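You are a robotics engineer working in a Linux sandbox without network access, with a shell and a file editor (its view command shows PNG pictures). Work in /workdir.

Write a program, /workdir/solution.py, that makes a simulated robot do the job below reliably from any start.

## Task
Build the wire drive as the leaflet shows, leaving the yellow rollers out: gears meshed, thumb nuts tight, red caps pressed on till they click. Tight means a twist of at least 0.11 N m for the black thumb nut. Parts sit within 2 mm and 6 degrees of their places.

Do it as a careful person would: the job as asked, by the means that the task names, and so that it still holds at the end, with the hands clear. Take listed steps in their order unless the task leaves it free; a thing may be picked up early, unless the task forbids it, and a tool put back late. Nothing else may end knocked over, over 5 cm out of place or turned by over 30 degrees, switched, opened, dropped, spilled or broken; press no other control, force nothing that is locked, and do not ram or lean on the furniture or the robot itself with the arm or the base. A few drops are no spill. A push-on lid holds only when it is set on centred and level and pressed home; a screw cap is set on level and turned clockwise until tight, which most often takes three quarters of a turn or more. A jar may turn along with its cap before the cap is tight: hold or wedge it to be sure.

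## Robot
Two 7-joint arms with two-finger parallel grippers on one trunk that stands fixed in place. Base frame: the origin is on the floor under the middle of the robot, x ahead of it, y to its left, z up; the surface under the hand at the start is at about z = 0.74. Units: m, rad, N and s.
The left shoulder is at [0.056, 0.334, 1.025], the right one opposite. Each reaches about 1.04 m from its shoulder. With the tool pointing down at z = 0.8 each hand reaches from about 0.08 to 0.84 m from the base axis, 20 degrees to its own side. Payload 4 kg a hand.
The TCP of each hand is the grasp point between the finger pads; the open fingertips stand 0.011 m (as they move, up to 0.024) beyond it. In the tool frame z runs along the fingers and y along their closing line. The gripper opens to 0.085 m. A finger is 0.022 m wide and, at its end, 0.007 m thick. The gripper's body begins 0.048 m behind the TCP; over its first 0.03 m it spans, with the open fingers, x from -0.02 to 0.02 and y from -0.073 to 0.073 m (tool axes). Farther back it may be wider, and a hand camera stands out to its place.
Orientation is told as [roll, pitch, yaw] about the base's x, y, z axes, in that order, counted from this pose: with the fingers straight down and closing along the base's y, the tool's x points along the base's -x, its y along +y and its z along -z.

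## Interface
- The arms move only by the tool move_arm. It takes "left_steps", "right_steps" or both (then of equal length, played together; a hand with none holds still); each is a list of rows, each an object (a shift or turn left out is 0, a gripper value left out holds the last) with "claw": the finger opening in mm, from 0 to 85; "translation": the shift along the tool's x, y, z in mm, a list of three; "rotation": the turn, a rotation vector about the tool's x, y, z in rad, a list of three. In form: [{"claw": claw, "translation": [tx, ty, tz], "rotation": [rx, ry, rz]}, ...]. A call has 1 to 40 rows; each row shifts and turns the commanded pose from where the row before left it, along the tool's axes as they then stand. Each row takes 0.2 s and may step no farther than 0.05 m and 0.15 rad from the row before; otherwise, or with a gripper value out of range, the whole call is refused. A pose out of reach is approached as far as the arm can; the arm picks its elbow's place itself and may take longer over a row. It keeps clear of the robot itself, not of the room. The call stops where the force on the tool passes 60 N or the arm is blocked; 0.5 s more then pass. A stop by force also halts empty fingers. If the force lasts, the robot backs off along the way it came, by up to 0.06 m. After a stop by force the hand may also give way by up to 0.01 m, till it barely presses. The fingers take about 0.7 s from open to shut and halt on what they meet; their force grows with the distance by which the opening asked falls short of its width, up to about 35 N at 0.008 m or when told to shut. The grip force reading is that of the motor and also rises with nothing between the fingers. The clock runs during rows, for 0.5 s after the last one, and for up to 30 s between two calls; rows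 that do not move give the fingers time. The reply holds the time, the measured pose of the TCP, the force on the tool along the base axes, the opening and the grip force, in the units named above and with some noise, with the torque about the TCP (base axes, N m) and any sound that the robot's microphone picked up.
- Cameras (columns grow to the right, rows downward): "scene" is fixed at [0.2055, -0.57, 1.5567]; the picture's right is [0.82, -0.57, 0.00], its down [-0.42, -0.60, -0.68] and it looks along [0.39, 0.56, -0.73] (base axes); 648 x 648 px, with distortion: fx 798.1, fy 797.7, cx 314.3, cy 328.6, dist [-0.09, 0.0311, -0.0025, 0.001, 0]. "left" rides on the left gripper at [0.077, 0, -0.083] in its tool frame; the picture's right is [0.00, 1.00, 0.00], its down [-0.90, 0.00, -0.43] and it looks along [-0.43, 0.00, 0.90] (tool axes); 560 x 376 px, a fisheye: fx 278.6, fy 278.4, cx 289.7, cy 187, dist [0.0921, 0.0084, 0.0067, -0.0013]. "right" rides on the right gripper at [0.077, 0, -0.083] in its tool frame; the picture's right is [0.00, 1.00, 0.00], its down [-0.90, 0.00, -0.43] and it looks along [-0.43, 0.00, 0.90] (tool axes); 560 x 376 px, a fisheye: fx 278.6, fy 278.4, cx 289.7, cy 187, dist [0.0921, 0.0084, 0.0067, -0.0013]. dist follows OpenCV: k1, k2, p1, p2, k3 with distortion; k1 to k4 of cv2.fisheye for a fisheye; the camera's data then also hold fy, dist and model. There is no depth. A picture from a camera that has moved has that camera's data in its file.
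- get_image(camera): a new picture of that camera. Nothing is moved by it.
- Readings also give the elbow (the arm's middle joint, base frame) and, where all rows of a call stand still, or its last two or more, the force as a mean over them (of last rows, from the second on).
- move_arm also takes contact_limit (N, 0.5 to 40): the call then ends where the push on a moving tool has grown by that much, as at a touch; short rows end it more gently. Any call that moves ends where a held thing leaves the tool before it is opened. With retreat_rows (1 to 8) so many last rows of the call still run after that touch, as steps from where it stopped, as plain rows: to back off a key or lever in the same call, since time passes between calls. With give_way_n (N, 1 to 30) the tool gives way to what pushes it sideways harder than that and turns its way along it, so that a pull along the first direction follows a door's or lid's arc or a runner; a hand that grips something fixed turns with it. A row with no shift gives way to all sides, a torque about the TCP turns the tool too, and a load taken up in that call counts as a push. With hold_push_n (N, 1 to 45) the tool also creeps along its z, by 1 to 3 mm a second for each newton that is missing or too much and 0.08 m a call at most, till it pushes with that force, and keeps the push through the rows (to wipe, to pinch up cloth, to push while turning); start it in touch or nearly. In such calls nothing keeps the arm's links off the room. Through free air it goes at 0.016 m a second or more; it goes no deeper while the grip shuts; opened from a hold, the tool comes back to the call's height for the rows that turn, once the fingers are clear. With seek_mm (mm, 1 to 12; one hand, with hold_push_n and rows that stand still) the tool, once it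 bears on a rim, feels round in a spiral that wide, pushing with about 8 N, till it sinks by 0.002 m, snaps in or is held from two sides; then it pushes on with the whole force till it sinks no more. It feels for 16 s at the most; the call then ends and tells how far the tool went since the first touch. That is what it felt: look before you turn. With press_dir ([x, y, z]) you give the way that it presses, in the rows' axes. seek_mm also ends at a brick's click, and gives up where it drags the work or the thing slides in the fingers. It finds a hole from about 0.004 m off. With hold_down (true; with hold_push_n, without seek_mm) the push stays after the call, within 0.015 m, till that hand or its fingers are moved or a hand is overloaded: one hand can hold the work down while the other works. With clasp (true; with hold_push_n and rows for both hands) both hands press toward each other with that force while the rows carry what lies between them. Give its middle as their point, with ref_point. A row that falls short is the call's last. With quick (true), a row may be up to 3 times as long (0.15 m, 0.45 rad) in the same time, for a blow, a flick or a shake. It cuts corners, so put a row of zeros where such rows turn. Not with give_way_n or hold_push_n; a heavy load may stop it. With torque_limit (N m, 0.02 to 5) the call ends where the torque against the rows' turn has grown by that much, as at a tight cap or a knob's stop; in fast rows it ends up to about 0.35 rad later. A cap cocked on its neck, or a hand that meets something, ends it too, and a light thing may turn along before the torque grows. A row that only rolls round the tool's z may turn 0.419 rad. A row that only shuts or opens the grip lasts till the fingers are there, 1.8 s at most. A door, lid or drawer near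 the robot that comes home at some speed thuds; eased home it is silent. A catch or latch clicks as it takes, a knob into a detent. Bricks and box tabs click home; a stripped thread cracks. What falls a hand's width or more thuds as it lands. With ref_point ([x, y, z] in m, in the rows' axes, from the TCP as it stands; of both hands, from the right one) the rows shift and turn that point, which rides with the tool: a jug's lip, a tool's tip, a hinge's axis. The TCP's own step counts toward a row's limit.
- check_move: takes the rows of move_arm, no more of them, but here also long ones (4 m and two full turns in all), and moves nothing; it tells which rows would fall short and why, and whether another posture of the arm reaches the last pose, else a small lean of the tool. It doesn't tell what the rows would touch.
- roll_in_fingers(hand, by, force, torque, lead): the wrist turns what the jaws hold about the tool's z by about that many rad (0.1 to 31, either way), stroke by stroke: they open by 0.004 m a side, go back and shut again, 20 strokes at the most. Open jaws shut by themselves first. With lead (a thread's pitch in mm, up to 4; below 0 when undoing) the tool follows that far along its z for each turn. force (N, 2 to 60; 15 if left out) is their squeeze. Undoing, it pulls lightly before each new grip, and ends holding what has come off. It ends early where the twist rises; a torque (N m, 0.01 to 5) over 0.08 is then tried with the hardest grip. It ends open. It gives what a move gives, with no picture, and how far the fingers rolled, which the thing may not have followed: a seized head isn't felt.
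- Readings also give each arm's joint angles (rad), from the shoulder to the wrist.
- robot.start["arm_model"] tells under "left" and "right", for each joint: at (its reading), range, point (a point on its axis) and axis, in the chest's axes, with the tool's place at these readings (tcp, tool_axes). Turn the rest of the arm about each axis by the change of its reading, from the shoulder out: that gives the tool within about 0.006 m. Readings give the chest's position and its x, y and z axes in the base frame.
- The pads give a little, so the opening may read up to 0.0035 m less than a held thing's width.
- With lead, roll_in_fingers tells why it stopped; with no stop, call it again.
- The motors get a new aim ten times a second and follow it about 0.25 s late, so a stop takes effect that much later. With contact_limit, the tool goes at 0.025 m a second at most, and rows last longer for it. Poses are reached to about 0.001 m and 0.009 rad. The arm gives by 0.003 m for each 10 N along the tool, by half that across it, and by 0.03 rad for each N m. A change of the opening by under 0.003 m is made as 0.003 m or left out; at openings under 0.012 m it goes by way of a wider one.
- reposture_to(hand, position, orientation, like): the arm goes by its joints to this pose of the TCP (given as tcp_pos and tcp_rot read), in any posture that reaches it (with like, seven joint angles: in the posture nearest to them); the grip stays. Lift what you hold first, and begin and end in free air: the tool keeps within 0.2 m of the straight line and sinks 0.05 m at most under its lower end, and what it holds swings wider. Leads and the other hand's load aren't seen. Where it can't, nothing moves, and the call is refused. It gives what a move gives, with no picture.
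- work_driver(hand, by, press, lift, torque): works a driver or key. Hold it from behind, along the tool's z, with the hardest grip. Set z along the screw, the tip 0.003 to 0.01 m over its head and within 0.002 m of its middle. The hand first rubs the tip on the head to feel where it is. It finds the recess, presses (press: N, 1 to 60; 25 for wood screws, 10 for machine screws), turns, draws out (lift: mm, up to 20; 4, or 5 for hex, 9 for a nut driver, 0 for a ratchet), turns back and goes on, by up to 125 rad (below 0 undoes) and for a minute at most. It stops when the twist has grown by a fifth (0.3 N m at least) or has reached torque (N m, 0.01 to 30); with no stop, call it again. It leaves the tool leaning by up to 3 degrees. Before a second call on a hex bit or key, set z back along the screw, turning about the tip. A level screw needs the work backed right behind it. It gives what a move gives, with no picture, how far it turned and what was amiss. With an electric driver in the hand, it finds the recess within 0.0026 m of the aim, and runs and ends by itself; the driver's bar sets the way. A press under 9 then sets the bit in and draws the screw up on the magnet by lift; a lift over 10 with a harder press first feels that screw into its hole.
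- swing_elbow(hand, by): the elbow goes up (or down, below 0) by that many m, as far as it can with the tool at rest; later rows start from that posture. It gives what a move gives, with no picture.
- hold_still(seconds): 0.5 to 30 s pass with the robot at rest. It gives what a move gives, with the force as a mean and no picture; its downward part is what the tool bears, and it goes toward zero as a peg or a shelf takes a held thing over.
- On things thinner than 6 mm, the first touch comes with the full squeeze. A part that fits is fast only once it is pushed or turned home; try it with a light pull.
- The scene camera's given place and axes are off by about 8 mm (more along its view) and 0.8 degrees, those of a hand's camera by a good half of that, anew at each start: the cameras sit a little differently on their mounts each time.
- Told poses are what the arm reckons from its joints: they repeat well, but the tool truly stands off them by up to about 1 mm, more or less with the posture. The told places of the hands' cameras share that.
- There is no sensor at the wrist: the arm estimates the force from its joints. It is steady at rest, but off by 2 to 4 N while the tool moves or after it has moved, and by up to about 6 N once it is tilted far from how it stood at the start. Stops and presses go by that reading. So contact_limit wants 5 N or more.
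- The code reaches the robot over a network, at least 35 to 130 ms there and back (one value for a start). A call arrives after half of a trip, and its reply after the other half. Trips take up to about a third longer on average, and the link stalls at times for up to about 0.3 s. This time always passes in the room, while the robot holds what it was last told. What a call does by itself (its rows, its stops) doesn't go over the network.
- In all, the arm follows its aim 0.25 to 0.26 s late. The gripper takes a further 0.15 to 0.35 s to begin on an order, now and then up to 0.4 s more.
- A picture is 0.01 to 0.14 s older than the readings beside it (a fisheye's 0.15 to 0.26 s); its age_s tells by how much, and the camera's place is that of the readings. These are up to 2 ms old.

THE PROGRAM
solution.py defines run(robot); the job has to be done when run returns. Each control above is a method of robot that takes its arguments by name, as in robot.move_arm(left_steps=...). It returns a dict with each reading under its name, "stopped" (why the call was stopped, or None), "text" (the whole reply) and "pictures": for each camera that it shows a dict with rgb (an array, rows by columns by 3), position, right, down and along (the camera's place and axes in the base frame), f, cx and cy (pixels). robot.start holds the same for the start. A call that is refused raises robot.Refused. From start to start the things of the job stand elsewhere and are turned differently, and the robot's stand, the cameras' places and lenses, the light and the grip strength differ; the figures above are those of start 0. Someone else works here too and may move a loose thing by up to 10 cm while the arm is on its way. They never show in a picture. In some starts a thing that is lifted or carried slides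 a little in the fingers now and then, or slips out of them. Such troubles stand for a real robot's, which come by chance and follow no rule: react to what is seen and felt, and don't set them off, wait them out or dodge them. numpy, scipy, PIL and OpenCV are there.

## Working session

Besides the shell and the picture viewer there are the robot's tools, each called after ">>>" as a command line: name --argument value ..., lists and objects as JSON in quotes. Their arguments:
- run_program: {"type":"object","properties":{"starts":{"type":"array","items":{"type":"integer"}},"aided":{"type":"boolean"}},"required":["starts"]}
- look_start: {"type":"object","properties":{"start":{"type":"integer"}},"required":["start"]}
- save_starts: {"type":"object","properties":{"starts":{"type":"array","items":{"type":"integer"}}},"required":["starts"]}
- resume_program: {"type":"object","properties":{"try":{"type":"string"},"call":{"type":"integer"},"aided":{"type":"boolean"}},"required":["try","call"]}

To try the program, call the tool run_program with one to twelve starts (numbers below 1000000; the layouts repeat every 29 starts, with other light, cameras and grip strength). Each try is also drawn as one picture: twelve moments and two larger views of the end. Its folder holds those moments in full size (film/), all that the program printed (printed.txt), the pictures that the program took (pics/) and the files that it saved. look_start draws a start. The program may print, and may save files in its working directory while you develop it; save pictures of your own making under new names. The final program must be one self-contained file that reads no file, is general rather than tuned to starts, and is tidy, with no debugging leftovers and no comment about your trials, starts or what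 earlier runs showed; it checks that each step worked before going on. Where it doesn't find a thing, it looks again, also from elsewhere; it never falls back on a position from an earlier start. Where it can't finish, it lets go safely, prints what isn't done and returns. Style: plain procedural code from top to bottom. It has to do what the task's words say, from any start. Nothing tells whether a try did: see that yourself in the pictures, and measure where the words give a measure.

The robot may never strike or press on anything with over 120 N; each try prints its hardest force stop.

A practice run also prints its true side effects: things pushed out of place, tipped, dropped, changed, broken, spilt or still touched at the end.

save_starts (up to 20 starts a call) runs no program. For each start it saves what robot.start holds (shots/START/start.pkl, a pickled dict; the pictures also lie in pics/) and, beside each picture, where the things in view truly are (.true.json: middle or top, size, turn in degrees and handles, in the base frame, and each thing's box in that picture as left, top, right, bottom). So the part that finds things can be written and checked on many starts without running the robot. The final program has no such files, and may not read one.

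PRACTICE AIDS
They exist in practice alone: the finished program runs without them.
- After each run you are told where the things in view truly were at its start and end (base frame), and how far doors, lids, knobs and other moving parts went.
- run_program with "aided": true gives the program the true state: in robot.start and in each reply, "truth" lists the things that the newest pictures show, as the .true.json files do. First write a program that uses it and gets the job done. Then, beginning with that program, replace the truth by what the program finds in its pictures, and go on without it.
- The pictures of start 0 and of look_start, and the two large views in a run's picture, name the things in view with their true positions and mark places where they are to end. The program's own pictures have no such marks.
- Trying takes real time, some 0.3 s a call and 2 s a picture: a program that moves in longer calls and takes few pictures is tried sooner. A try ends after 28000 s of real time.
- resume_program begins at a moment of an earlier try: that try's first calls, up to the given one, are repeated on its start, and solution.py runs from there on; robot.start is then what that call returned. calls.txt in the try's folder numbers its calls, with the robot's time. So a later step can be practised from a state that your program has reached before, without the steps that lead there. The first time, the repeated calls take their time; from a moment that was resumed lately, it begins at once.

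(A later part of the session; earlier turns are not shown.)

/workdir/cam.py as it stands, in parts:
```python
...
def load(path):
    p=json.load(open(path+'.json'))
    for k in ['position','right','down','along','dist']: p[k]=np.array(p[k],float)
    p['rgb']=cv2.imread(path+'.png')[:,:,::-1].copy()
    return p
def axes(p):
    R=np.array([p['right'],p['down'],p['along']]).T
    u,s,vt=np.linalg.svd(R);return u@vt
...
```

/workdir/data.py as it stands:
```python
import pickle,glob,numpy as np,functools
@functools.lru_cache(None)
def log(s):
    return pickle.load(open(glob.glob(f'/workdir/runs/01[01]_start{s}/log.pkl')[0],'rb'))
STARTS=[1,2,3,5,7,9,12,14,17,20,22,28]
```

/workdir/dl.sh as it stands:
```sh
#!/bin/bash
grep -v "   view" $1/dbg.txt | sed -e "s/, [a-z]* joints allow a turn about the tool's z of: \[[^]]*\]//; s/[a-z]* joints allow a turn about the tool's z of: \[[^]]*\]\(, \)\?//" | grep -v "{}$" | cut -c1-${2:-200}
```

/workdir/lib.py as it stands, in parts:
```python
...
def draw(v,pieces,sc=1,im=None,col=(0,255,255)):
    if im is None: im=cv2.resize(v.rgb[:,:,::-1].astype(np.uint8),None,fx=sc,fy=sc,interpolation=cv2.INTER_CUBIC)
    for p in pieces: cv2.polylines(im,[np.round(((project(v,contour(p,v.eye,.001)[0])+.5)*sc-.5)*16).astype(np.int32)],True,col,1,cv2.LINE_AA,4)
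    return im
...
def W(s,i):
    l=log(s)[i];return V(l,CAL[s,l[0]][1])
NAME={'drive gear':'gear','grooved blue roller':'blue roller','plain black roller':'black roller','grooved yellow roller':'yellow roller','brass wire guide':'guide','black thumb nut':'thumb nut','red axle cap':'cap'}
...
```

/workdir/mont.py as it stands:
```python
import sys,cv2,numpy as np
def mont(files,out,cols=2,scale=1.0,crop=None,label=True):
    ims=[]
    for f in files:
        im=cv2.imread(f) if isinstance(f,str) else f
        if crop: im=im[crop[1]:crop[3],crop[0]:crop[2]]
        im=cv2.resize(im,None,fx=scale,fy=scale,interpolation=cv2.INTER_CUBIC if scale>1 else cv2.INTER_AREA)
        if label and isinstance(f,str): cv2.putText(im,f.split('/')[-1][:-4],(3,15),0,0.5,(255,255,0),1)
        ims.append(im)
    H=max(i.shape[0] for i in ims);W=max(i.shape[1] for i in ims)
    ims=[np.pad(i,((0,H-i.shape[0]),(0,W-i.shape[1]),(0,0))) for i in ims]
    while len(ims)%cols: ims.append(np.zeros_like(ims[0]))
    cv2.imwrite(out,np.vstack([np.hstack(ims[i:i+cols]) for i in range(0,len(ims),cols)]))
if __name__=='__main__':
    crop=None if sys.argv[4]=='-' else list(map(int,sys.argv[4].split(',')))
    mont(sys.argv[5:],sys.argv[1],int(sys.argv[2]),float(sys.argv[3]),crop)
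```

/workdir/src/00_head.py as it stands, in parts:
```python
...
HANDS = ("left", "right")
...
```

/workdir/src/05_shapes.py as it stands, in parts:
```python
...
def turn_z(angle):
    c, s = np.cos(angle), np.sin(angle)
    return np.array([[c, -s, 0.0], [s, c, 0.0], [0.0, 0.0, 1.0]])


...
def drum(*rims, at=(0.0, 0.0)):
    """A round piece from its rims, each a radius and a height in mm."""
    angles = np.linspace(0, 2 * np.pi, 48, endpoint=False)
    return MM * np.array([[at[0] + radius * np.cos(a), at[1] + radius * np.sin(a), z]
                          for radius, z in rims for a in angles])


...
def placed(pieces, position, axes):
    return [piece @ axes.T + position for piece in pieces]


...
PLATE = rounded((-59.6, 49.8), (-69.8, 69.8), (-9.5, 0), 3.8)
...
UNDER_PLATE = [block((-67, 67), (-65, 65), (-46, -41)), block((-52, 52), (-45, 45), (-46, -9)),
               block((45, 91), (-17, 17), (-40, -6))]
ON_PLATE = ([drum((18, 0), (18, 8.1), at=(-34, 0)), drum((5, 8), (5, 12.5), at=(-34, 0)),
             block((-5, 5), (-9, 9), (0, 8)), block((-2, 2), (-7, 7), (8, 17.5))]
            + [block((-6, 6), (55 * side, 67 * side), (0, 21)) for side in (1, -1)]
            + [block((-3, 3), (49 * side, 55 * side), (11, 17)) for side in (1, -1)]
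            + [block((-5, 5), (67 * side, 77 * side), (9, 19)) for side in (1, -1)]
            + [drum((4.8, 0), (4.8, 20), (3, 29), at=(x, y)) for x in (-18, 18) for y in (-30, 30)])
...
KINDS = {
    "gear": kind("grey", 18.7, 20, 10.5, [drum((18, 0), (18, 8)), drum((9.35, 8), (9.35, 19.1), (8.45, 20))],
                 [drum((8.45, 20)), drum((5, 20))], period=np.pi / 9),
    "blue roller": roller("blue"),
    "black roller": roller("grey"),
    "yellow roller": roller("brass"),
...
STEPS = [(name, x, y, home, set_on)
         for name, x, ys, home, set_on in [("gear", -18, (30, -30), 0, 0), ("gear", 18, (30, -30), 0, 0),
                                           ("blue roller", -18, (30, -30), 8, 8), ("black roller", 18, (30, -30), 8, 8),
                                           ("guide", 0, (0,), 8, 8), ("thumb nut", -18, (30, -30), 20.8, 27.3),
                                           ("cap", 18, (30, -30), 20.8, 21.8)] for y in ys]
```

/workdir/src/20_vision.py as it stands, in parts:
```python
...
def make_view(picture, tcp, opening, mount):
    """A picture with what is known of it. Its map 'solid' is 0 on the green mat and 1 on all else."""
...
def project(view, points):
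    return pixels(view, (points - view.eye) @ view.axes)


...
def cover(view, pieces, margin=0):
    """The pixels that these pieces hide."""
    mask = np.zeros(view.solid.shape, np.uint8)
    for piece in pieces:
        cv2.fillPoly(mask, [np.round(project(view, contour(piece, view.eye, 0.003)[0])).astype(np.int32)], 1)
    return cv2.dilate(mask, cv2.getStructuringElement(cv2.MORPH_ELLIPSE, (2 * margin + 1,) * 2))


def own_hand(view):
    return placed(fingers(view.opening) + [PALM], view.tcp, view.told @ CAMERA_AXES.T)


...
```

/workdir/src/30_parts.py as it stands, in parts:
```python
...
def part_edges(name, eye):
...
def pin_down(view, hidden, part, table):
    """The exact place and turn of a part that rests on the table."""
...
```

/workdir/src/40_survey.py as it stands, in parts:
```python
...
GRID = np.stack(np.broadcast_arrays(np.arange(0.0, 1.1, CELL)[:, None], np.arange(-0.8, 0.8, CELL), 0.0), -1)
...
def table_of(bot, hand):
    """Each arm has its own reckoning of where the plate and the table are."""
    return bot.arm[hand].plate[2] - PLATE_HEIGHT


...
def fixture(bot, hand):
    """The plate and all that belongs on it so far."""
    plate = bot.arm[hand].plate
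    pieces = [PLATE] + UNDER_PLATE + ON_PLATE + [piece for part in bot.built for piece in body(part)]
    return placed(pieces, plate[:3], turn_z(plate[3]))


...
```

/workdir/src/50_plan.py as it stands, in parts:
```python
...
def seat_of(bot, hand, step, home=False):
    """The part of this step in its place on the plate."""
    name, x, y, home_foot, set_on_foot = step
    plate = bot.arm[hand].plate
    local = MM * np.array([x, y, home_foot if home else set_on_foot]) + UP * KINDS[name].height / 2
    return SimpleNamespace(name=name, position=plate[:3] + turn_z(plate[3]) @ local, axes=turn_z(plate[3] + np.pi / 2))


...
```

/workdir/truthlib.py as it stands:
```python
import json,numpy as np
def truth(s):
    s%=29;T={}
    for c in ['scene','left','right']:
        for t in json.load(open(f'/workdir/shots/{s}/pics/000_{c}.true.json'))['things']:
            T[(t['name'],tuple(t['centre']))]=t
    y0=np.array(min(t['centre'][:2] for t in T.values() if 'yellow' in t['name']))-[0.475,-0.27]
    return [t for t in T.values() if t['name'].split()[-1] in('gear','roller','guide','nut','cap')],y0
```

```bash
cd /workdir && cat >> lib.py <<'E'
@functools.lru_cache(4)
def R(run): return pickle.load(open(glob.glob(f'/workdir/runs/{run}')[0]+'/log.pkl','rb'))
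def RV(run,i):
    d=R(run);l=d['views'][i];h=l['hand'];return make_view(l['picture'],l['read'][h+'_tcp_pos'],l['read'][h+'_grip_width'],d['cal'][h][1])
def RB(run,i):
    d=R(run);l=d['views'][i]
    return SimpleNamespace(arm={h:SimpleNamespace(plate=d['cal'][h][0],mount=d['cal'][h][1]) for h in HANDS},table=.74,busy=l['hand'],parts=[SimpleNamespace(**p) for p in copy.deepcopy(l['parts'])],built=[SimpleNamespace(**p) for p in l['built']],bare=d['bare'].copy(),held=l['held'] and SimpleNamespace(**l['held']),read=l['read'])
def crop(v,c,r=70,sc=2.4,pieces=(),pts=None):
    u=np.clip(project(v,np.array(c,float)).astype(int),r,[560-r,376-r]);im=draw(v,pieces,sc)
    if pts is not None:
        for q in (project(v,pts)+.5)*sc-.5: cv2.circle(im,(int(q[0]),int(q[1])),0,(255,255,0),1)
    return im[int((u[1]-r)*sc):int((u[1]+r)*sc),int((u[0]-r)*sc):int((u[0]+r)*sc)]
E
sed -i '1s/.*/import glob,time,pickle,sys,functools,copy/' lib.py
cat > t_x.py <<'E'
from lib import *
ims=[]
for run,sel in (('013_start7',lambda l:len(l['built'])==7 and l['by'][-1] in('inspect','pick_up')),('013_start28',lambda l:len(l['built'])==5 and l['by'][-1] in('pick_up',) or l['by'][-2]=='look_about'),('013_start3',lambda l:len(l['built'])==6 and l['by'][-1] in('inspect','pick_up'))):
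    for i in [i for i,l in enumerate(R(run)['views']) if sel(l)][-2:]:
        l=R(run)['views'][i];v=RV(run,i);p=R(run)['cal'][l['hand']][0]
        c=v.tcp-[0,0,.02] if l['by'][-1]=='pick_up' else p[:3]+[.01,-.0,.014]
        ims.append(crop(v,c,100,1.7));print(run,i,l['by'],[(t['name'][:12],t['centre'],t['tilt']) for t in l['truth'] if 'roller' in t['name'] and t['centre'][2]>.78])
mont(ims[0::2]+ims[1::2],'v/a.png',3)
for s in STARTS:
    for i,l in enumerate(log(s)):
        if l[3] in('lift','carry'):
            t=min([t for t in l[4]['truth'] if t['name']==l[4]['thing']['name']],key=lambda t:np.linalg.norm(np.array(t['centre'])-l[1][l[0]+'_tcp_pos']))
            if t['tilt']>0: print(s,i,l[3],t['name'],t['tilt'])
E
python3 t_x.py
```

```text
013_start7 44 ['run', 'install', 'pick_up'] [('grooved blue', [0.56, -0.04, 0.808], 27), ('grooved blue', [0.557, 0.02, 0.8], 0), ('plain black ', [0.593, 0.021, 0.8], 0)]
013_start7 45 ['install', 'fit', 'inspect'] [('grooved blue', [0.56, -0.04, 0.807], 28), ('grooved blue', [0.557, 0.02, 0.8], 0), ('plain black ', [0.597, -0.039, 0.808], 28), ('plain black ', [0.593, 0.021, 0.8], 0)]
013_start28 42 ['run', 'install', 'pick_up'] [('grooved blue', [0.607, 0.07, 0.8], 0)]
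013_start28 43 ['lost', 'look_about', 'look_from'] [('grooved blue', [0.607, 0.07, 0.8], 0), ('grooved blue', [0.607, 0.009, 0.8], 0)]
013_start3 39 ['run', 'install', 'pick_up'] [('grooved blue', [0.507, 0.06, 0.8], 0), ('grooved blue', [0.507, 0.121, 0.8], 0)]
013_start3 40 ['install', 'fit', 'inspect'] [('grooved blue', [0.507, 0.06, 0.8], 0), ('grooved blue', [0.507, 0.121, 0.8], 0), ('plain black ', [0.542, 0.12, 0.8], 0)]
1 48 lift brass wire guide 1
1 49 carry brass wire guide 1
2 54 carry black thumb nut 1
5 41 lift brass wire guide 1
5 42 carry brass wire guide 1
9 27 carry grooved blue roller 1
9 37 carry drive gear 1
9 42 carry plain black roller 1
9 47 carry brass wire guide 1
14 31 lift plain black roller 1
14 37 carry brass wire guide 1
14 42 carry black thumb nut 1
17 31 lift brass wire guide 1
20 48 lift brass wire guide 1
20 49 carry brass wire guide 1
```

View /workdir/v/a.png

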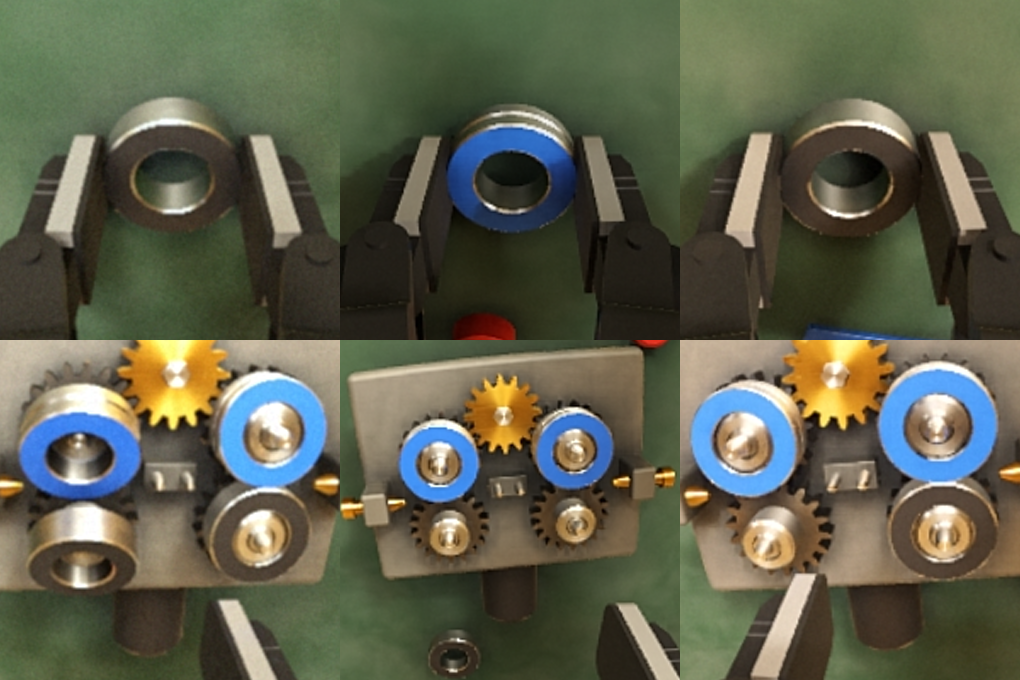

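```bash
cd /workdir && ./dl.sh runs/013_start7 150 | grep -B3 -A22 "place ('blue roller', -18, -30" | grep -v "call"; for s in 9 14 20 22 28 3 17 7; do echo "== $s"; ./dl.sh runs/013_start$s 150 | awk '/ place /{p=$0} / gap /{ if ($3>1.0 || $3<-1.5) print substr(p,1,75), "|", $2,$3,$4,$5,$6,$7}' | awk '!s[$1]++'; ./dl.sh runs/013_start$s 150| grep "gone\|replan\|blocked\|bad width\|failed\|left the tool\|press 45"; done; cat runs/013_*/dbg.txt | grep " inspect (" | sed 's/[][(),]/ /g' | awk '{print $3,$(NF-4),$(NF-3),$(NF-2),$NF}' | python3 -c "
import sys,numpy as np,collections
D=collections.defaultdict(list)
for l in sys.stdin: a=l.split();D[a[0]].append(list(map(float,a[1:])))
for k,v in D.items(): v=np.array(v);print(k,len(v),'z',np.percentile(v[:,2],[0,10,50,90,100]).round(2),'fit',np.sort(v[:,3])[:5],np.median(v[:,3]))"
```

```text
 288.2 aim blue roller blue roller [654.603  48.515 745.486] [3.612 1.378 0.   ] yaw 0.003 fit 0.438 score 0.399 {blue roller: 0.270}
 292.7 down err [-0.003  0.185 -0.176]
 293.9 held 0.035 offset [ 0.43  -0.068 20.614] shift [ 0.446 -0.111 -0.   ] twist -0.000 fit 0.271
 295.7 place ('blue roller', -18, -30, 8, 8) [ 0.557 -0.04   0.82  -0.069  0.   ] free 2.117 cost 6.968
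 304.9 entry err [-0.614 -0.153 -0.3  ] [0.002, 0.0, -0.075]
 307.9 gap 8.200 [ 0.686 -0.253] [0.2, 1.2, -0.5]
 324.4 seek [ 3.486 -0.953  0.9  ]
 325.4 gap 0.800 [ 3.186 -1.053] [-2.0, 0.7, 2.8]
 329.9 inspect ('blue roller', -18, -30, 8, 8) [-0.396 -0.523 -1.193] 0.001 0.400
 329.9 PICK black roller left [0.469 0.015 0.766 0.39  0.   ] direct True free 6.000 cost 3.122
 337.3 aim black roller black roller [468.886  14.419 745.486] [-0.12  -0.243  0.   ] yaw 0.030 fit 0.718 score 0.816 {black roller: 9.027, gear: 0.03
 341.4 down err [ 0.014  0.081 -0.176]
 342.6 held 0.035 offset [-0.2   -0.046 20.714] shift [-0.115 -0.303  0.001] twist -0.001 fit 0.676
 344.4 place ('black roller', 18, 30, 8, 8) [ 0.593  0.02   0.82  -0.069  0.   ] free 2.722 cost 6.230
 349.0 entry err [ 0.462  0.298 -0.6  ] [0.0, 0.0, -0.07]
 352.3 gap 3.300 [ 0.062 -0.502] [1.1, 1.7, 0.2]
 361.7 seek [-1.238  0.198 -1.   ]
 362.4 gap -0.500 [-0.638  0.098] [-0.1, 3.0, 3.5]
 366.5 inspect ('black roller', 18, 30, 8, 8) [ 0.221  0.072 -0.774] 0.002 0.678
 366.5 PICK black roller right [ 0.488 -0.167  0.766 -0.65   0.   ] direct True free 6.000 cost 3.375
 380.6 aim black roller black roller [ 487.824 -167.7    745.912] [-0.081 -0.212  0.427] yaw -0.002 fit 0.663 score 0.818 {black roller: 6.064, thumb 
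 384.8 down err [-0.024 -0.2   -0.703]
== 9
 337.6 place ('black roller', 18, -30, 8, 8) [ 0.643 -0.04   0.822  0.071   | gap 3.799 [ 0.78 -0.139] [-0.2,
== 14
== 20
== 22
 408.6 place ('black roller', 18, -30, 8, 8) [0.642 0.111 0.82  0.068 0.    | gap 4.898 [ 0.873 -0.534] [1.3,
 252.8    call 139 move_arm {stopped: stopped in row 6 (left hand): the held thing left the tool; the commanded pose is now the measured one, stopped 
 321.6 gone black roller [0.509 0.058 0.749]
 381.3    call 207 move_arm {stopped: stopped in row 6 (right hand): the held thing left the tool; the commanded pose is now the measured one, heard: 
 989.7    call 337 move_arm {stopped: stopped in row 11 (left hand): the held thing left the tool; the commanded pose is now the measured one, stopped
== 28
 121.2 place ('gear', -18, -30, 0, 0) [0.607 0.01  0.82  2.109 0.   ] free  | gap 7.099 [-0.477 -0.483] [0.4, -1.4,
 323.2 place ('blue roller', -18, -30, 8, 8) [ 0.607  0.011  0.82  -0.069   | gap 6.700 [ 0.595 -0.354] [0.2,
 180.4 travel failed
 350.2    call 187 move_arm {stopped: stopped in row 3 (left hand): the held thing left the tool; the commanded pose is now the measured one, stopped 
== 3
 247.4 place ('blue roller', -18, -30, 8, 8) [ 0.507  0.06   0.821 -0.069   | gap 4.999 [0.127 0.518] [-0.2, 0.3,
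== 17
 117.0 gone gear [0.606 0.235 0.75 ]
 699.0 replan -0.000 0.006 0.000
 710.9 gone thumb nut [ 0.65  -0.068  0.753]
 723.5 replan -0.005 0.006 0.000
== 7
  91.8 place ('gear', -18, 30, 0, 0) [0.556 0.019 0.82  1.098 0.   ] free 5 | gap 5.796 [ 0.445 -0.073] [-0.2,
 295.7 place ('blue roller', -18, -30, 8, 8) [ 0.557 -0.04   0.82  -0.069   | gap 8.200 [ 0.686 -0.253] [0.2,
 344.4 place ('black roller', 18, 30, 8, 8) [ 0.593  0.02   0.82  -0.069  0 | gap 3.300 [ 0.062 -0.502] [1.1,
 388.1 place ('black roller', 18, -30, 8, 8) [ 0.593 -0.04   0.821  0.071   | gap 7.600 [1.675 0.168] [-0.6, -0.3,
 702.0 place ('thumb nut', -18, -30, 20.8, 27.3) [ 0.556 -0.041  0.854  0.3 | gap 1.199 [0.009 0.107] [-0.1, 1.3,
 275.4 replan 0.001 0.003 0.000
'gear' 32 z [-0.83 -0.47  0.01  0.51  0.57] fit [0.654 0.697 0.783 0.792 0.801] 0.8474999999999999
'blue 15 z [-1.19 -0.12  0.28  0.53  0.6 ] fit [0.4   0.788 0.835 0.839 0.839] 0.863
'black 13 z [-2.   -1.66 -0.88  0.42  0.52] fit [0.533 0.58  0.612 0.616 0.627] 0.655
'guide' 6 z [-0.51 -0.48 -0.12  0.16  0.18] fit [0.849 0.895 0.921 0.928 0.934] 0.9245000000000001
'thumb 11 z [-0.45 -0.34 -0.08  0.41  0.68] fit [0.695 0.705 0.714 0.718 0.718] 0.724
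'cap' 10 z [-0.19  0.04  0.21  0.57  0.57] fit [0.886 0.924 0.937 0.937 0.937] 0.9430000000000001
```

```bash
cd /workdir && grep "call 18[0-7] " runs/013_start28/dbg.txt | cut -c1-420; ./dl.sh runs/013_start3 120 | grep -A9 "place ('blue roller', -18, -30"; ./dl.sh runs/013_start9 120 | grep -A8 "place ('black roller', 18, -30"; cat > solution.py <<'E'
import numpy as np
def run(robot):
    r=robot.start
    h=min(('left','right'),key=lambda h:r[h+'_tcp_pos'][2])
    def show(r,tag):
        p=robot.get_image(camera=h)
        print(tag,r[h+'_tcp_pos'],r[h+'_tcp_rot'],r[h+'_ft_force'],r[h+'_ft_torque'],r[h+'_grip_width'],[(t['name'][:13],t['centre'],t['tilt']) for t in p['truth'] if 'roller' in t['name'] and t['centre'][2]>.78])
    print(r['text'][-500:])
    show(r,'blocked')
    r=robot.move_arm(**{h+'_steps':[{'translation':[0,0,-3]}]*6+[{}]*2});show(r,'lifted')
E
```

```text
 328.7    call 181 move_arm {stopped: stopped in row 12 (left hand): the force on the tool changed by as much as was asked; the commanded pose now lies on the row's line, as far along as the tool go, stopped in row 12 (left hand): the force on the tool changed by as much as was asked; the commanded pose now lies on the row's line, as far along as the tool got}
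 331.8    call 182 move_arm {stopped: stopped in row 5 (left hand): it sank and bears again, or is held from two sides; the commanded pose is now the measured one, the left tool went since the first touch: [-0.002, 0.0009, 0.0002], stopped in row 5 (left hand): it sank and bears again, or is held from two sides; the commanded pose is now the measured one}
 339.3    call 184 move_arm {stopped: stopped in row 6 (left hand): the force on the tool changed by as much as was asked; the commanded pose now lies on the row's line, as far along as the tool got, stopped in row 6 (left hand): the force on the tool changed by as much as was asked; the commanded pose now lies on the row's line, as far along as the tool got}
 341.0    call 185 move_arm {stopped: stopped in row 5 (left hand): it sank and bears again, or is held from two sides; the commanded pose is now the measured one, the left tool went since the first touch: [0.0017, 0.0, 0.0003], stopped in row 5 (left hand): it sank and bears again, or is held from two sides; the commanded pose is now the measured one}
 350.2    call 187 move_arm {stopped: stopped in row 3 (left hand): the held thing left the tool; the commanded pose is now the measured one, stopped in row 3 (left hand): the held thing left the tool; the commanded pose is now the measured one}
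 247.4 place ('blue roller', -18, -30, 8, 8) [ 0.507  0.06   0.821 -0.069  0.   ] free 2.117 cost 6.738
 254.3 entry err [-0.473  0.518  0.299] [0.002, -0.002, -0.067]
 254.3    call 145 move_arm {stopped: stopped in row 13 (right hand): the force on the tool changed by as much as was as
 257.7 gap 4.999 [0.127 0.518] [-0.2, 0.3, 0.8]
 257.7    call 146 move_arm {the right tool went since the first touch: [0.0001, 0.0001, -0.0033]}
 274.9 seek [0.427 0.818 1.599]
 274.9    call 147 move_arm {stopped: stopped in row 2 (right hand): the force on the tool changed by as much as was ask
 276.3 gap 1.399 [0.627 0.318] [0.5, -0.4, 0.4]
 280.3 inspect ('blue roller', -18, -30, 8, 8) [0.115 0.07  0.543] 0.006 0.839
 280.3 PICK black roller left [0.396 0.024 0.766 0.26  0.   ] direct True free 6.000 cost 3.229
 337.6 place ('black roller', 18, -30, 8, 8) [ 0.643 -0.04   0.822  0.071  0.   ] free 2.722 cost 6.583
 342.4 entry err [ 0.68  -0.139 -0.001] [0.0, -0.002, 0.071]
 342.4    call 193 move_arm {stopped: stopped in row 12 (right hand): the force on the tool changed by as much as was as
 345.4 gap 3.799 [ 0.78  -0.139] [-0.2, 0.2, 4.0]
 345.4    call 194 move_arm {the right tool went since the first touch: [-0.0013, 0.0004, -0.0049]}
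 362.6 seek [-0.62   0.461 -1.001]
 363.4 gap -1.001 [-0.62   0.461] [2.0, -2.7, 10.5]
 368.6 inspect ('black roller', 18, -30, 8, 8) [ 0.041  0.256 -1.31 ] 0.001 0.627
 368.6 PICK guide left [0.503 0.202 0.779 2.6   0.   ] direct True free 6.000 cost 1.084
```

>>> resume_program --try "013_start28" --call 181 --aided true

```text
start 28: the program ran to its end; ended at 334 s after 3 calls; force stops 0; side effects: drive roller is still touched; picture: runs/014_start28/film.png
truly, at the start (base frame, m): drive gear middle [0.513, -0.13, 0.75], turned -97.0 degrees; grooved blue roller middle [0.727, -0.211, 0.746], turned -6.0 degrees; drive gear middle [0.696, 0.243, 0.75], turned -15.0 degrees; grooved blue roller middle [0.735, 0.098, 0.746], turned -133.0 degrees; drive gear middle [0.749, -0.078, 0.75], turned 85.0 degrees; plain black roller middle [0.762, 0.0, 0.746], turned -57.0 degrees; drive gear middle [0.738, 0.349, 0.75], turned -140.0 degrees; plain black roller middle [0.593, 0.262, 0.746], turned 149.0 degrees; brass wire guide middle [0.777, 0.15, 0.754], turned -150.0 degrees; black thumb nut middle [0.59, 0.377, 0.753], turned 157.0 degrees; red axle cap middle [0.556, 0.128, 0.746], turned -139.0 degrees; black thumb nut middle [0.646, 0.341, 0.753], turned -86.0 degrees; red axle cap middle [0.599, -0.076, 0.746], turned -131.0 degrees; grooved yellow roller middle [0.575, -0.22, 0.746], turned -90.0 degrees; grooved yellow roller middle [0.643, -0.22, 0.746], turned -90.0 degrees; burnt insulator middle [0.58, -0.42, 0.746], turned -90.0 degrees
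truly, at the end (base frame, m): drive gear middle [0.607, 0.07, 0.796], turned 167.0 degrees; grooved blue roller middle [0.607, 0.07, 0.8], turned 43.0 degrees; drive gear middle [0.607, 0.01, 0.796], turned 53.0 degrees; grooved blue roller middle [0.607, 0.01, 0.817], turned -168.0 degrees; drive gear middle [0.643, 0.01, 0.796], turned -123.0 degrees; plain black roller middle [0.762, 0.0, 0.746], turned -57.0 degrees; drive gear middle [0.643, 0.07, 0.796], turned -57.0 degrees; plain black roller middle [0.593, 0.262, 0.746], turned 149.0 degrees; brass wire guide middle [0.777, 0.15, 0.754], turned -150.0 degrees; black thumb nut middle [0.59, 0.377, 0.753], turned 157.0 degrees; red axle cap middle [0.556, 0.128, 0.746], turned -139.0 degrees; black thumb nut middle [0.646, 0.341, 0.753], turned -86.0 degrees; red axle cap middle [0.599, -0.076, 0.746], turned -131.0 degrees; grooved yellow roller middle [0.575, -0.22, 0.746], turned -90.0 degrees; grooved yellow roller middle [0.643, -0.22, 0.746], turned -90.0 degrees; silver nozzle middle [0.6, -0.53, 0.897], turned -90.0 degrees
.08, -0.12]
right_grip_width: 0.0605
right_grip_force: 0.1
right_joint angles: [-0.548, -0.003, -0.33, 1.951, -0.002, 1.196, 2.361]
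right_elbow: [0.054, -0.333, 1.4461]
left joints allow a turn about the tool's z of: [0.698, -6.109]
chest position: [-0.0002, 0.0002, 1.0247]
chest axes: [[1.0, 0.0, 0.0], [0.0, 1.0, 0.0], [0.0, 0.0, 1.0]]
stopped in row 12 (left hand): the force on the tool changed by as much as was asked; the commanded pose now lies on the row's line, as far along as the tool got
blocked [0.6073, 0.0099, 0.827] [0.002, -0.003, -0.066] [0.2, -0.6, 0.6] [-0.06, -0.1, 0.3] 0.0345 [('grooved blue ', [0.607, 0.07, 0.8], 0), ('grooved blue ', [0.608, 0.01, 0.8], 0)]
lifted [0.6067, 0.0104, 0.8444] [0.002, -0.002, -0.066] [1.5, -0.8, -1.3] [-0.17, 0.01, 0.09] 0.0345 [('grooved blue ', [0.607, 0.07, 0.8], 0), ('grooved blue ', [0.607, 0.01, 0.817], 0)]
```

>>> resume_program --try "013_start9" --call 193 --aided true

```text
start 9: the program ran to its end; ended at 348 s after 3 calls; force stops 0; side effects: drive roller is still touched; picture: runs/015_start9/film.png
truly, at the start (base frame, m): drive gear middle [0.678, 0.149, 0.75], turned -82.0 degrees; grooved blue roller middle [0.579, 0.221, 0.746], turned 179.0 degrees; drive gear middle [0.633, 0.292, 0.75], turned -36.0 degrees; grooved blue roller middle [0.536, -0.15, 0.746], turned -32.0 degrees; drive gear middle [0.405, 0.14, 0.75], turned -48.0 degrees; plain black roller middle [0.464, 0.046, 0.746], turned 4.0 degrees; drive gear middle [0.79, 0.05, 0.75], turned 63.0 degrees; plain black roller middle [0.532, -0.029, 0.746], turned -104.0 degrees; brass wire guide middle [0.502, 0.202, 0.754], turned 149.0 degrees; black thumb nut middle [0.547, 0.127, 0.753], turned 55.0 degrees; red axle cap middle [0.678, -0.176, 0.746], turned 44.0 degrees; black thumb nut middle [0.555, 0.299, 0.753], turned 171.0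 degrees; red axle cap middle [0.459, -0.104, 0.746], turned -13.0 degrees; grooved yellow roller middle [0.575, -0.27, 0.746], turned -90.0 degrees; grooved yellow roller middle [0.643, -0.27, 0.746], turned -90.0 degrees
truly, at the end (base frame, m): drive gear middle [0.643, 0.02, 0.796], turned 3.0 degrees; grooved blue roller middle [0.607, 0.02, 0.8], turned 138.0 degrees; drive gear middle [0.607, 0.02, 0.796], turned -33.0 degrees; grooved blue roller middle [0.607, -0.04, 0.8], turned 2.0 degrees; drive gear middle [0.607, -0.04, 0.796], turned 53.0 degrees; plain black roller middle [0.643, -0.04, 0.822], turned 21.0 degrees; drive gear middle [0.643, -0.04, 0.796], turned 97.0 degrees; plain black roller middle [0.643, 0.02, 0.8], turned -100.0 degrees; brass wire guide middle [0.502, 0.202, 0.754], turned 149.0 degrees; black thumb nut middle [0.547, 0.127, 0.753], turned 55.0 degrees; red axle cap middle [0.678, -0.176, 0.746], turned 44.0 degrees; black thumb nut middle [0.555, 0.299, 0.753], turned 171.0 degrees; red axle cap middle [0.459, -0.104, 0.746], turned -13.0 degrees; grooved yellow roller middle [0.643, -0.27, 0.746], turned -90.0 degrees; grooved yellow roller middle [0.575, -0.27, 0.746], turned -90.0 degrees; wire drive leaflet middle [0.947, 0.071, 0.873], turned -92.0 degrees
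0.18, -0.02]
right_grip_width: 0.0348
right_grip_force: 28.9
right_joint angles: [0.278, 1.07, -0.503, 0.908, 0.463, 1.251, 2.524]
right_elbow: [0.415, -0.2351, 1.23]
right joints allow a turn about the tool's z of: [6.109, -0.698]
chest position: [0.0001, -0.0001, 1.0246]
chest axes: [[1.0, 0.0, 0.0], [0.0, 1.0, 0.0], [0.0, 0.0, 1.0]]
stopped in row 12 (right hand): the force on the tool changed by as much as was asked; the commanded pose now lies on the row's line, as far along as the tool got
blocked [0.6439, -0.0401, 0.8255] [0.0, -0.003, 0.072] [-0.2, 0.2, 4.0] [-0.04, 0.18, -0.02] 0.0348 [('grooved blue ', [0.607, 0.02, 0.8], 0), ('grooved blue ', [0.607, -0.04, 0.8], 0), ('plain black r', [0.643, -0.04, 0.804], 10), ('plain black r', [0.643, 0.02, 0.8], 0)]
lifted [0.6431, -0.0401, 0.8433] [0.0, -0.003, 0.072] [0.7, 0.7, -1.3] [-0.23, 0.59, -0.17] 0.0348 [('grooved blue ', [0.607, 0.02, 0.8], 0), ('grooved blue ', [0.607, -0.04, 0.8], 0), ('plain black r', [0.643, -0.04, 0.822], 10), ('plain black r', [0.643, 0.02, 0.8], 0)]
```

>>> resume_program --try "013_start3" --call 145 --aided true

```text
start 3: the program ran to its end; ended at 260 s after 3 calls; force stops 0; side effects: drive roller is still touched; picture: runs/016_start3/film.png
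truly, at the start (base frame, m): drive gear middle [0.328, 0.043, 0.75], turned 149.0 degrees; grooved blue roller middle [0.677, -0.208, 0.746], turned -86.0 degrees; drive gear middle [0.528, 0.204, 0.75], turned -144.0 degrees; grooved blue roller middle [0.582, -0.078, 0.746], turned 15.0 degrees; drive gear middle [0.682, 0.105, 0.75], turned 95.0 degrees; plain black roller middle [0.426, -0.057, 0.746], turned 105.0 degrees; drive gear middle [0.614, 0.018, 0.75], turned -151.0 degrees; plain black roller middle [0.397, 0.023, 0.746], turned -37.0 degrees; brass wire guide middle [0.358, 0.387, 0.754], turned 151.0 degrees; black thumb nut middle [0.674, 0.002, 0.753], turned -9.0 degrees; red axle cap middle [0.598, 0.171, 0.746], turned -50.0 degrees; black thumb nut middle [0.648, 0.242, 0.753], turned -99.0 degrees; red axle cap middle [0.646, -0.147, 0.746], turned 161.0 degrees; silver nozzle middle [0.5, -0.48, 0.897], turned -90.0 degrees; grooved yellow roller middle [0.475, -0.17, 0.746], turned -90.0 degrees; grooved yellow roller middle [0.543, -0.17, 0.746], turned -90.0 degrees
truly, at the end (base frame, m): drive gear middle [0.507, 0.12, 0.796], turned -173.0 degrees; grooved blue roller middle [0.507, 0.06, 0.818], turned -49.0 degrees; drive gear middle [0.507, 0.06, 0.796], turned -68.0 degrees; grooved blue roller middle [0.507, 0.121, 0.8], turned 48.0 degrees; drive gear middle [0.543, 0.06, 0.796], turned 81.0 degrees; plain black roller middle [0.426, -0.057, 0.746], turned 105.0 degrees; drive gear middle [0.543, 0.12, 0.796], turned -37.0 degrees; plain black roller middle [0.397, 0.023, 0.746], turned -37.0 degrees; brass wire guide middle [0.358, 0.387, 0.754], turned 151.0 degrees; black thumb nut middle [0.674, 0.002, 0.753],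 turned -9.0 degrees; red axle cap middle [0.598, 0.171, 0.746], turned -50.0 degrees; black thumb nut middle [0.648, 0.242, 0.753], turned -99.0 degrees; red axle cap middle [0.646, -0.147, 0.746], turned 161.0 degrees; grooved yellow roller middle [0.475, -0.17, 0.746], turned -90.0 degrees; grooved yellow roller middle [0.543, -0.17, 0.746], turned -90.0 degrees; wire drive leaflet middle [0.847, 0.028, 0.873], turned -99.0 degrees
22, -0.09, 0.04]
right_grip_width: 0.0345
right_grip_force: 29.2
right_joint angles: [0.48, 0.934, -0.494, 1.222, 0.445, 1.087, 2.068]
right_elbow: [0.361, -0.18, 1.2779]
right joints allow a turn about the tool's z of: [5.934, -1.222]
chest position: [0.0, 0.0001, 1.0248]
chest axes: [[1.0, 0.0, 0.0], [0.0, 1.0, 0.0], [0.0, 0.0, 1.0]]
stopped in row 13 (right hand): the force on the tool changed by as much as was asked; the commanded pose now lies on the row's line, as far along as the tool got
blocked [0.5066, 0.0603, 0.8255] [0.002, -0.003, -0.066] [-0.2, 0.3, 0.8] [-0.22, -0.09, 0.04] 0.0345 [('grooved blue ', [0.507, 0.061, 0.8], 0), ('grooved blue ', [0.507, 0.121, 0.8], 0)]
lifted [0.5067, 0.06, 0.8436] [0.003, -0.003, -0.066] [1.0, -0.2, -2.5] [0.13, 0.23, 0.07] 0.0345 [('grooved blue ', [0.507, 0.06, 0.818], 0), ('grooved blue ', [0.507, 0.121, 0.8], 0)]
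```

```bash
cd /workdir && cat > t_x.py <<'E'
from lib import *
ims=[]
for run,nb,who in (('013_start3',6,'inspect'),('013_start9',7,'inspect'),('013_start14',6,'inspect'),('013_start17',7,'inspect'),('013_start22',7,'inspect')):
    i=[i for i,l in enumerate(R(run)['views']) if len(l['built'])==nb and l['by'][-1]==who][-1]
    v=RV(run,i);b=RB(run,i);s=seat_of(b,b.busy,STEPS[nb],True)
    ims.append(crop(v,s.position,42,4,pts=part_edges(s.name,(v.eye-s.position)@s.axes)[0][::2]@s.axes.T+s.position))
run='013_start7';i=[i for i,l in enumerate(R(run)['views']) if len(l['built'])==5 and l['by'][-1]=='aim'][-1]
v=RV(run,i);ims.append(crop(v,[.651,.048,.746],105,1.6))
mont(ims,'v/a.png',3)
E
python3 t_x.py
```

```text
(no output)
```

View /workdir/v/a.png

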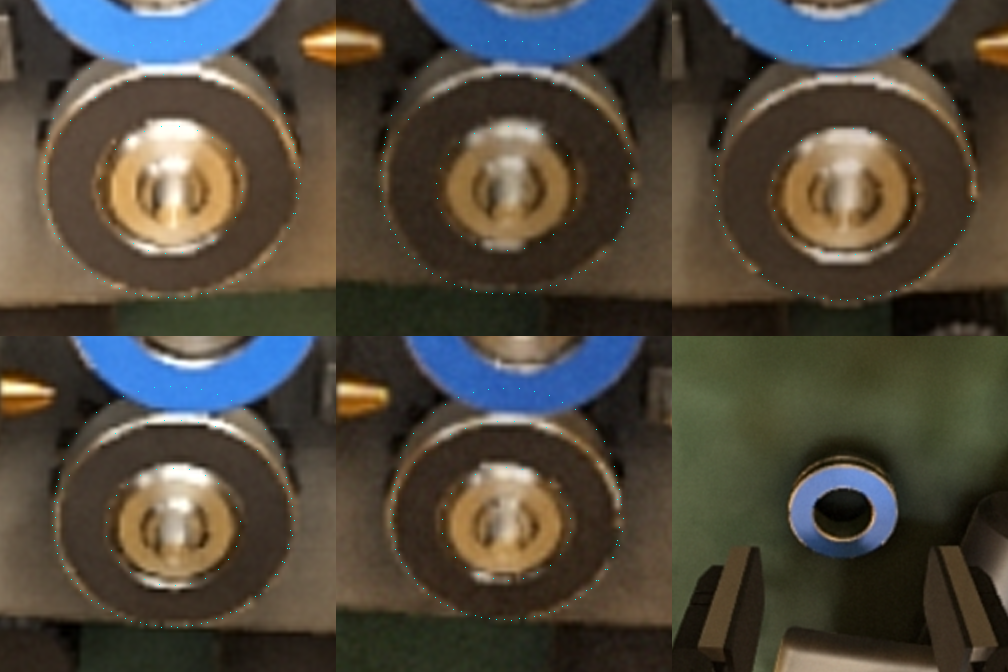

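```bash
cd /workdir && cat > t_x.py <<'E'
from lib import *
run='013_start7';I=[i for i,l in enumerate(R(run)['views']) if len(l['built'])==5 and l['by'][-1] in('aim','pick_up')][-3:]
ims=[]
for i in I[-2:]:
    v=RV(run,i);b=RB(run,i);H=cover(v,own_hand(v)+fixture(b,b.busy),2)
    c=np.array([.651,.048,.746]);p=pin_down(v,H,SimpleNamespace(name='blue roller',position=c,axes=np.eye(3)),table_of(b,b.busy));print(i,p.position*1e3,p.fit,p.score,[(t['centre']) for t in R(run)['views'][i]['truth'] if 'blue' in t['name']])
    ims.append(cv2.resize(v.rgb[...,::-1].astype(np.uint8),None,fx=.9,fy=.9));m=np.dstack([v.solid*255,v.solid*255,np.maximum(v.solid*255,H*120)]).astype(np.uint8);ims.append(cv2.resize(m,None,fx=.9,fy=.9))
mont(ims,'v/a.png',2)
E
python3 t_x.py
```

```text
37 [654.55  48.57 745.49] 0.449438202247191 0.3942539 [[0.651, 0.048, 0.746], [0.558, 0.02, 0.8]]
38 [662.42  46.39 745.49] 0.14189189189189189 0.01400286 [[0.652, 0.048, 0.746], [0.558, 0.02, 0.8]]
```

View /workdir/v/a.png

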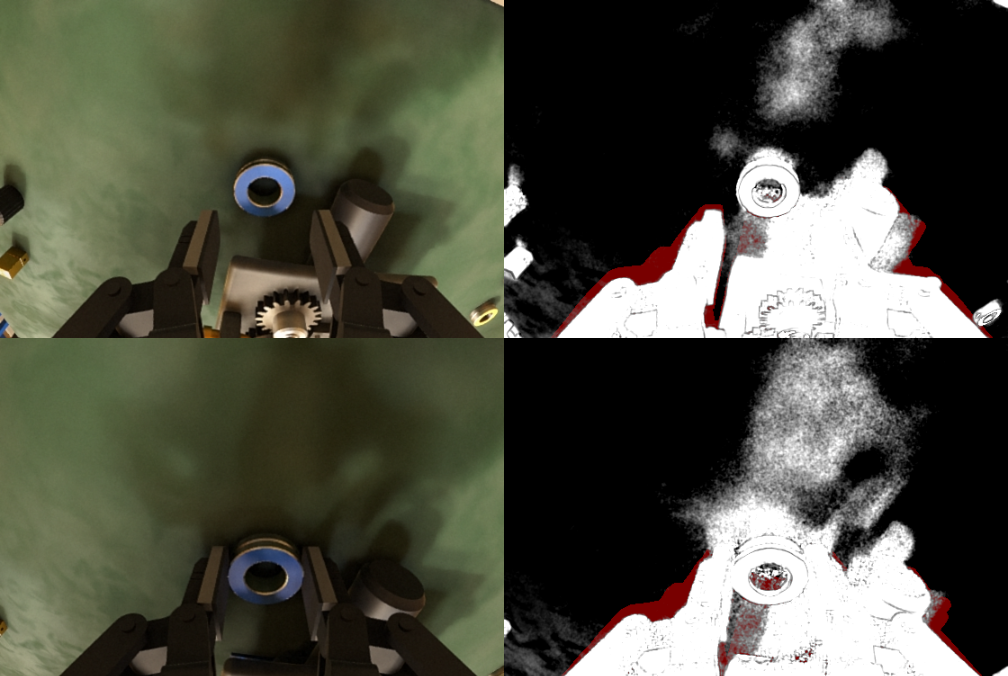

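```bash
cd /workdir && cat > t_col.py <<'E'
from lib import *
import json
rng=np.random.default_rng(0);D=[]
def add(s,v,plate,T,extra=()):
    fx=placed([PLATE]+UNDER_PLATE+ON_PLATE,plate[:3],turn_z(plate[3]))+list(extra)
    H=cover(v,own_hand(v)+fx,8);lab=np.full(H.shape,-1)
    yy,xx=np.mgrid[0:376:1,0:560:1]
    area=np.zeros(H.shape,np.uint8);g=GRID[::1,::1]+[0,0,.74];g=g[(abs(g[...,0]-plate[0]+.05)<.22)&(abs(g[...,1]-plate[1]-.05)<.3)]
    u=project(v,g).round().astype(int);u=u[(u>=0).all(1)&(u<[560,376]).all(1)];area[u[:,1],u[:,0]]=1;area=cv2.morphologyEx(area,cv2.MORPH_CLOSE,np.ones((15,15),np.uint8))
    lab[area>0]=0
    for t in T:
        n=NAME[t['name']];c=np.array(t['centre']);lab[cover(v,placed(KINDS[n].body,c,np.eye(3)),8)>0]=-1
    for t in T:
        n=NAME[t['name']];c=np.array(t['centre'])
        if n=='guide' or c[2]>.76 or np.linalg.norm(c-v.eye)>.33 or t['tilt']>3: continue
        m=cv2.erode(cover(v,placed(KINDS[n].body if n!='gear' else [drum((15,-10),(15,-2))],c,np.eye(3))),np.ones((5,5),np.uint8))
        if 'roller' in n: m&=1-cover(v,placed(KINDS[n].bore[:1],c,np.eye(3)),2)
        lab[m>0]=1+list(KINDS).index(n)
    lab[H>0]=-1;lum=np.log(cv2.GaussianBlur(v.rgb[...,1],(0,0),.7)+6);lum-=np.median(lum[v.red<0])
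    sel=(lab>0)&(rng.random(H.shape)<.3)|(lab==0)&(rng.random(H.shape)<.03)
    D.append(np.c_[np.full(sel.sum(),s),lab[sel],v.red[sel],v.yellow[sel],lum[sel]].astype(np.float32))
for s in STARTS:
    for i,l in enumerate(log(s)):
        if l[3] in('look','above'): add(s,W(s,i),CAL[s,l[0]][0],[t for t in l[4]['truth'] if t['name'] in NAME])
for s in (7,9,14,20,22,28,3,17):
    run=f'013_start{s}'
    for i,l in enumerate(R(run)['views']):
        if l['by'][-1]=='aim': b=RB(run,i);add(s,RV(run,i),b.arm[b.busy].plate,[t for t in l['truth'] if t['name'] in NAME],fixture(b,b.busy))
D=np.vstack(D);np.save('v/col.npy',D);print(D.shape)
E
python3 t_col.py; cat > t_x.py <<'E'
from lib import *
D=np.load('v/col.npy');ims=[]
def H(d,a,b,ra,rb): return np.log1p(np.histogram2d(d[:,b],d[:,a],(250,250),(rb,ra))[0][::-1])
def panel(D,a,b,ra,rb,name):
    im=np.dstack([H(D[D[:,1]==2],a,b,ra,rb)*60,H(D[D[:,1]==0],a,b,ra,rb)*60,H(D[np.isin(D[:,1],(1,3,6))],a,b,ra,rb)*60]).clip(0,255).astype(np.uint8)
    for x in np.arange(-2,2,.25):
        px=int((x-ra[0])/(ra[1]-ra[0])*250);py=int(250-(x-rb[0])/(rb[1]-rb[0])*250);c=(120,)*3 if x==0 else (50,)*3
        cv2.line(im,(px,0),(px,250),c);cv2.line(im,(0,py),(250,py),c)
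    cv2.putText(im,name,(3,12),0,.4,(255,255,255));return im
for s in (7,3,9,22): ims.append(panel(D[D[:,0]==s],2,3,(-.3,.9),(-.7,.5),f'{s} red/yellow'))
for s in (7,3,9,22): ims.append(panel(D[D[:,0]==s],2,4,(-.3,.9),(-2,1),f'{s} red/lum'))
ims+=[panel(D,2,3,(-.3,.9),(-.7,.5),'all red/yellow'),panel(D,2,4,(-.3,.9),(-2,1),'all red/lum'),panel(D[D[:,4]<-.5],2,3,(-.3,.9),(-.7,.5),'dark red/yellow'),panel(D[D[:,4]>-.5],2,3,(-.3,.9),(-.7,.5),'bright red/yellow')]
mont(ims,'v/a.png',4)
E
python3 t_x.py
```

```text
(1234306, 5)
```

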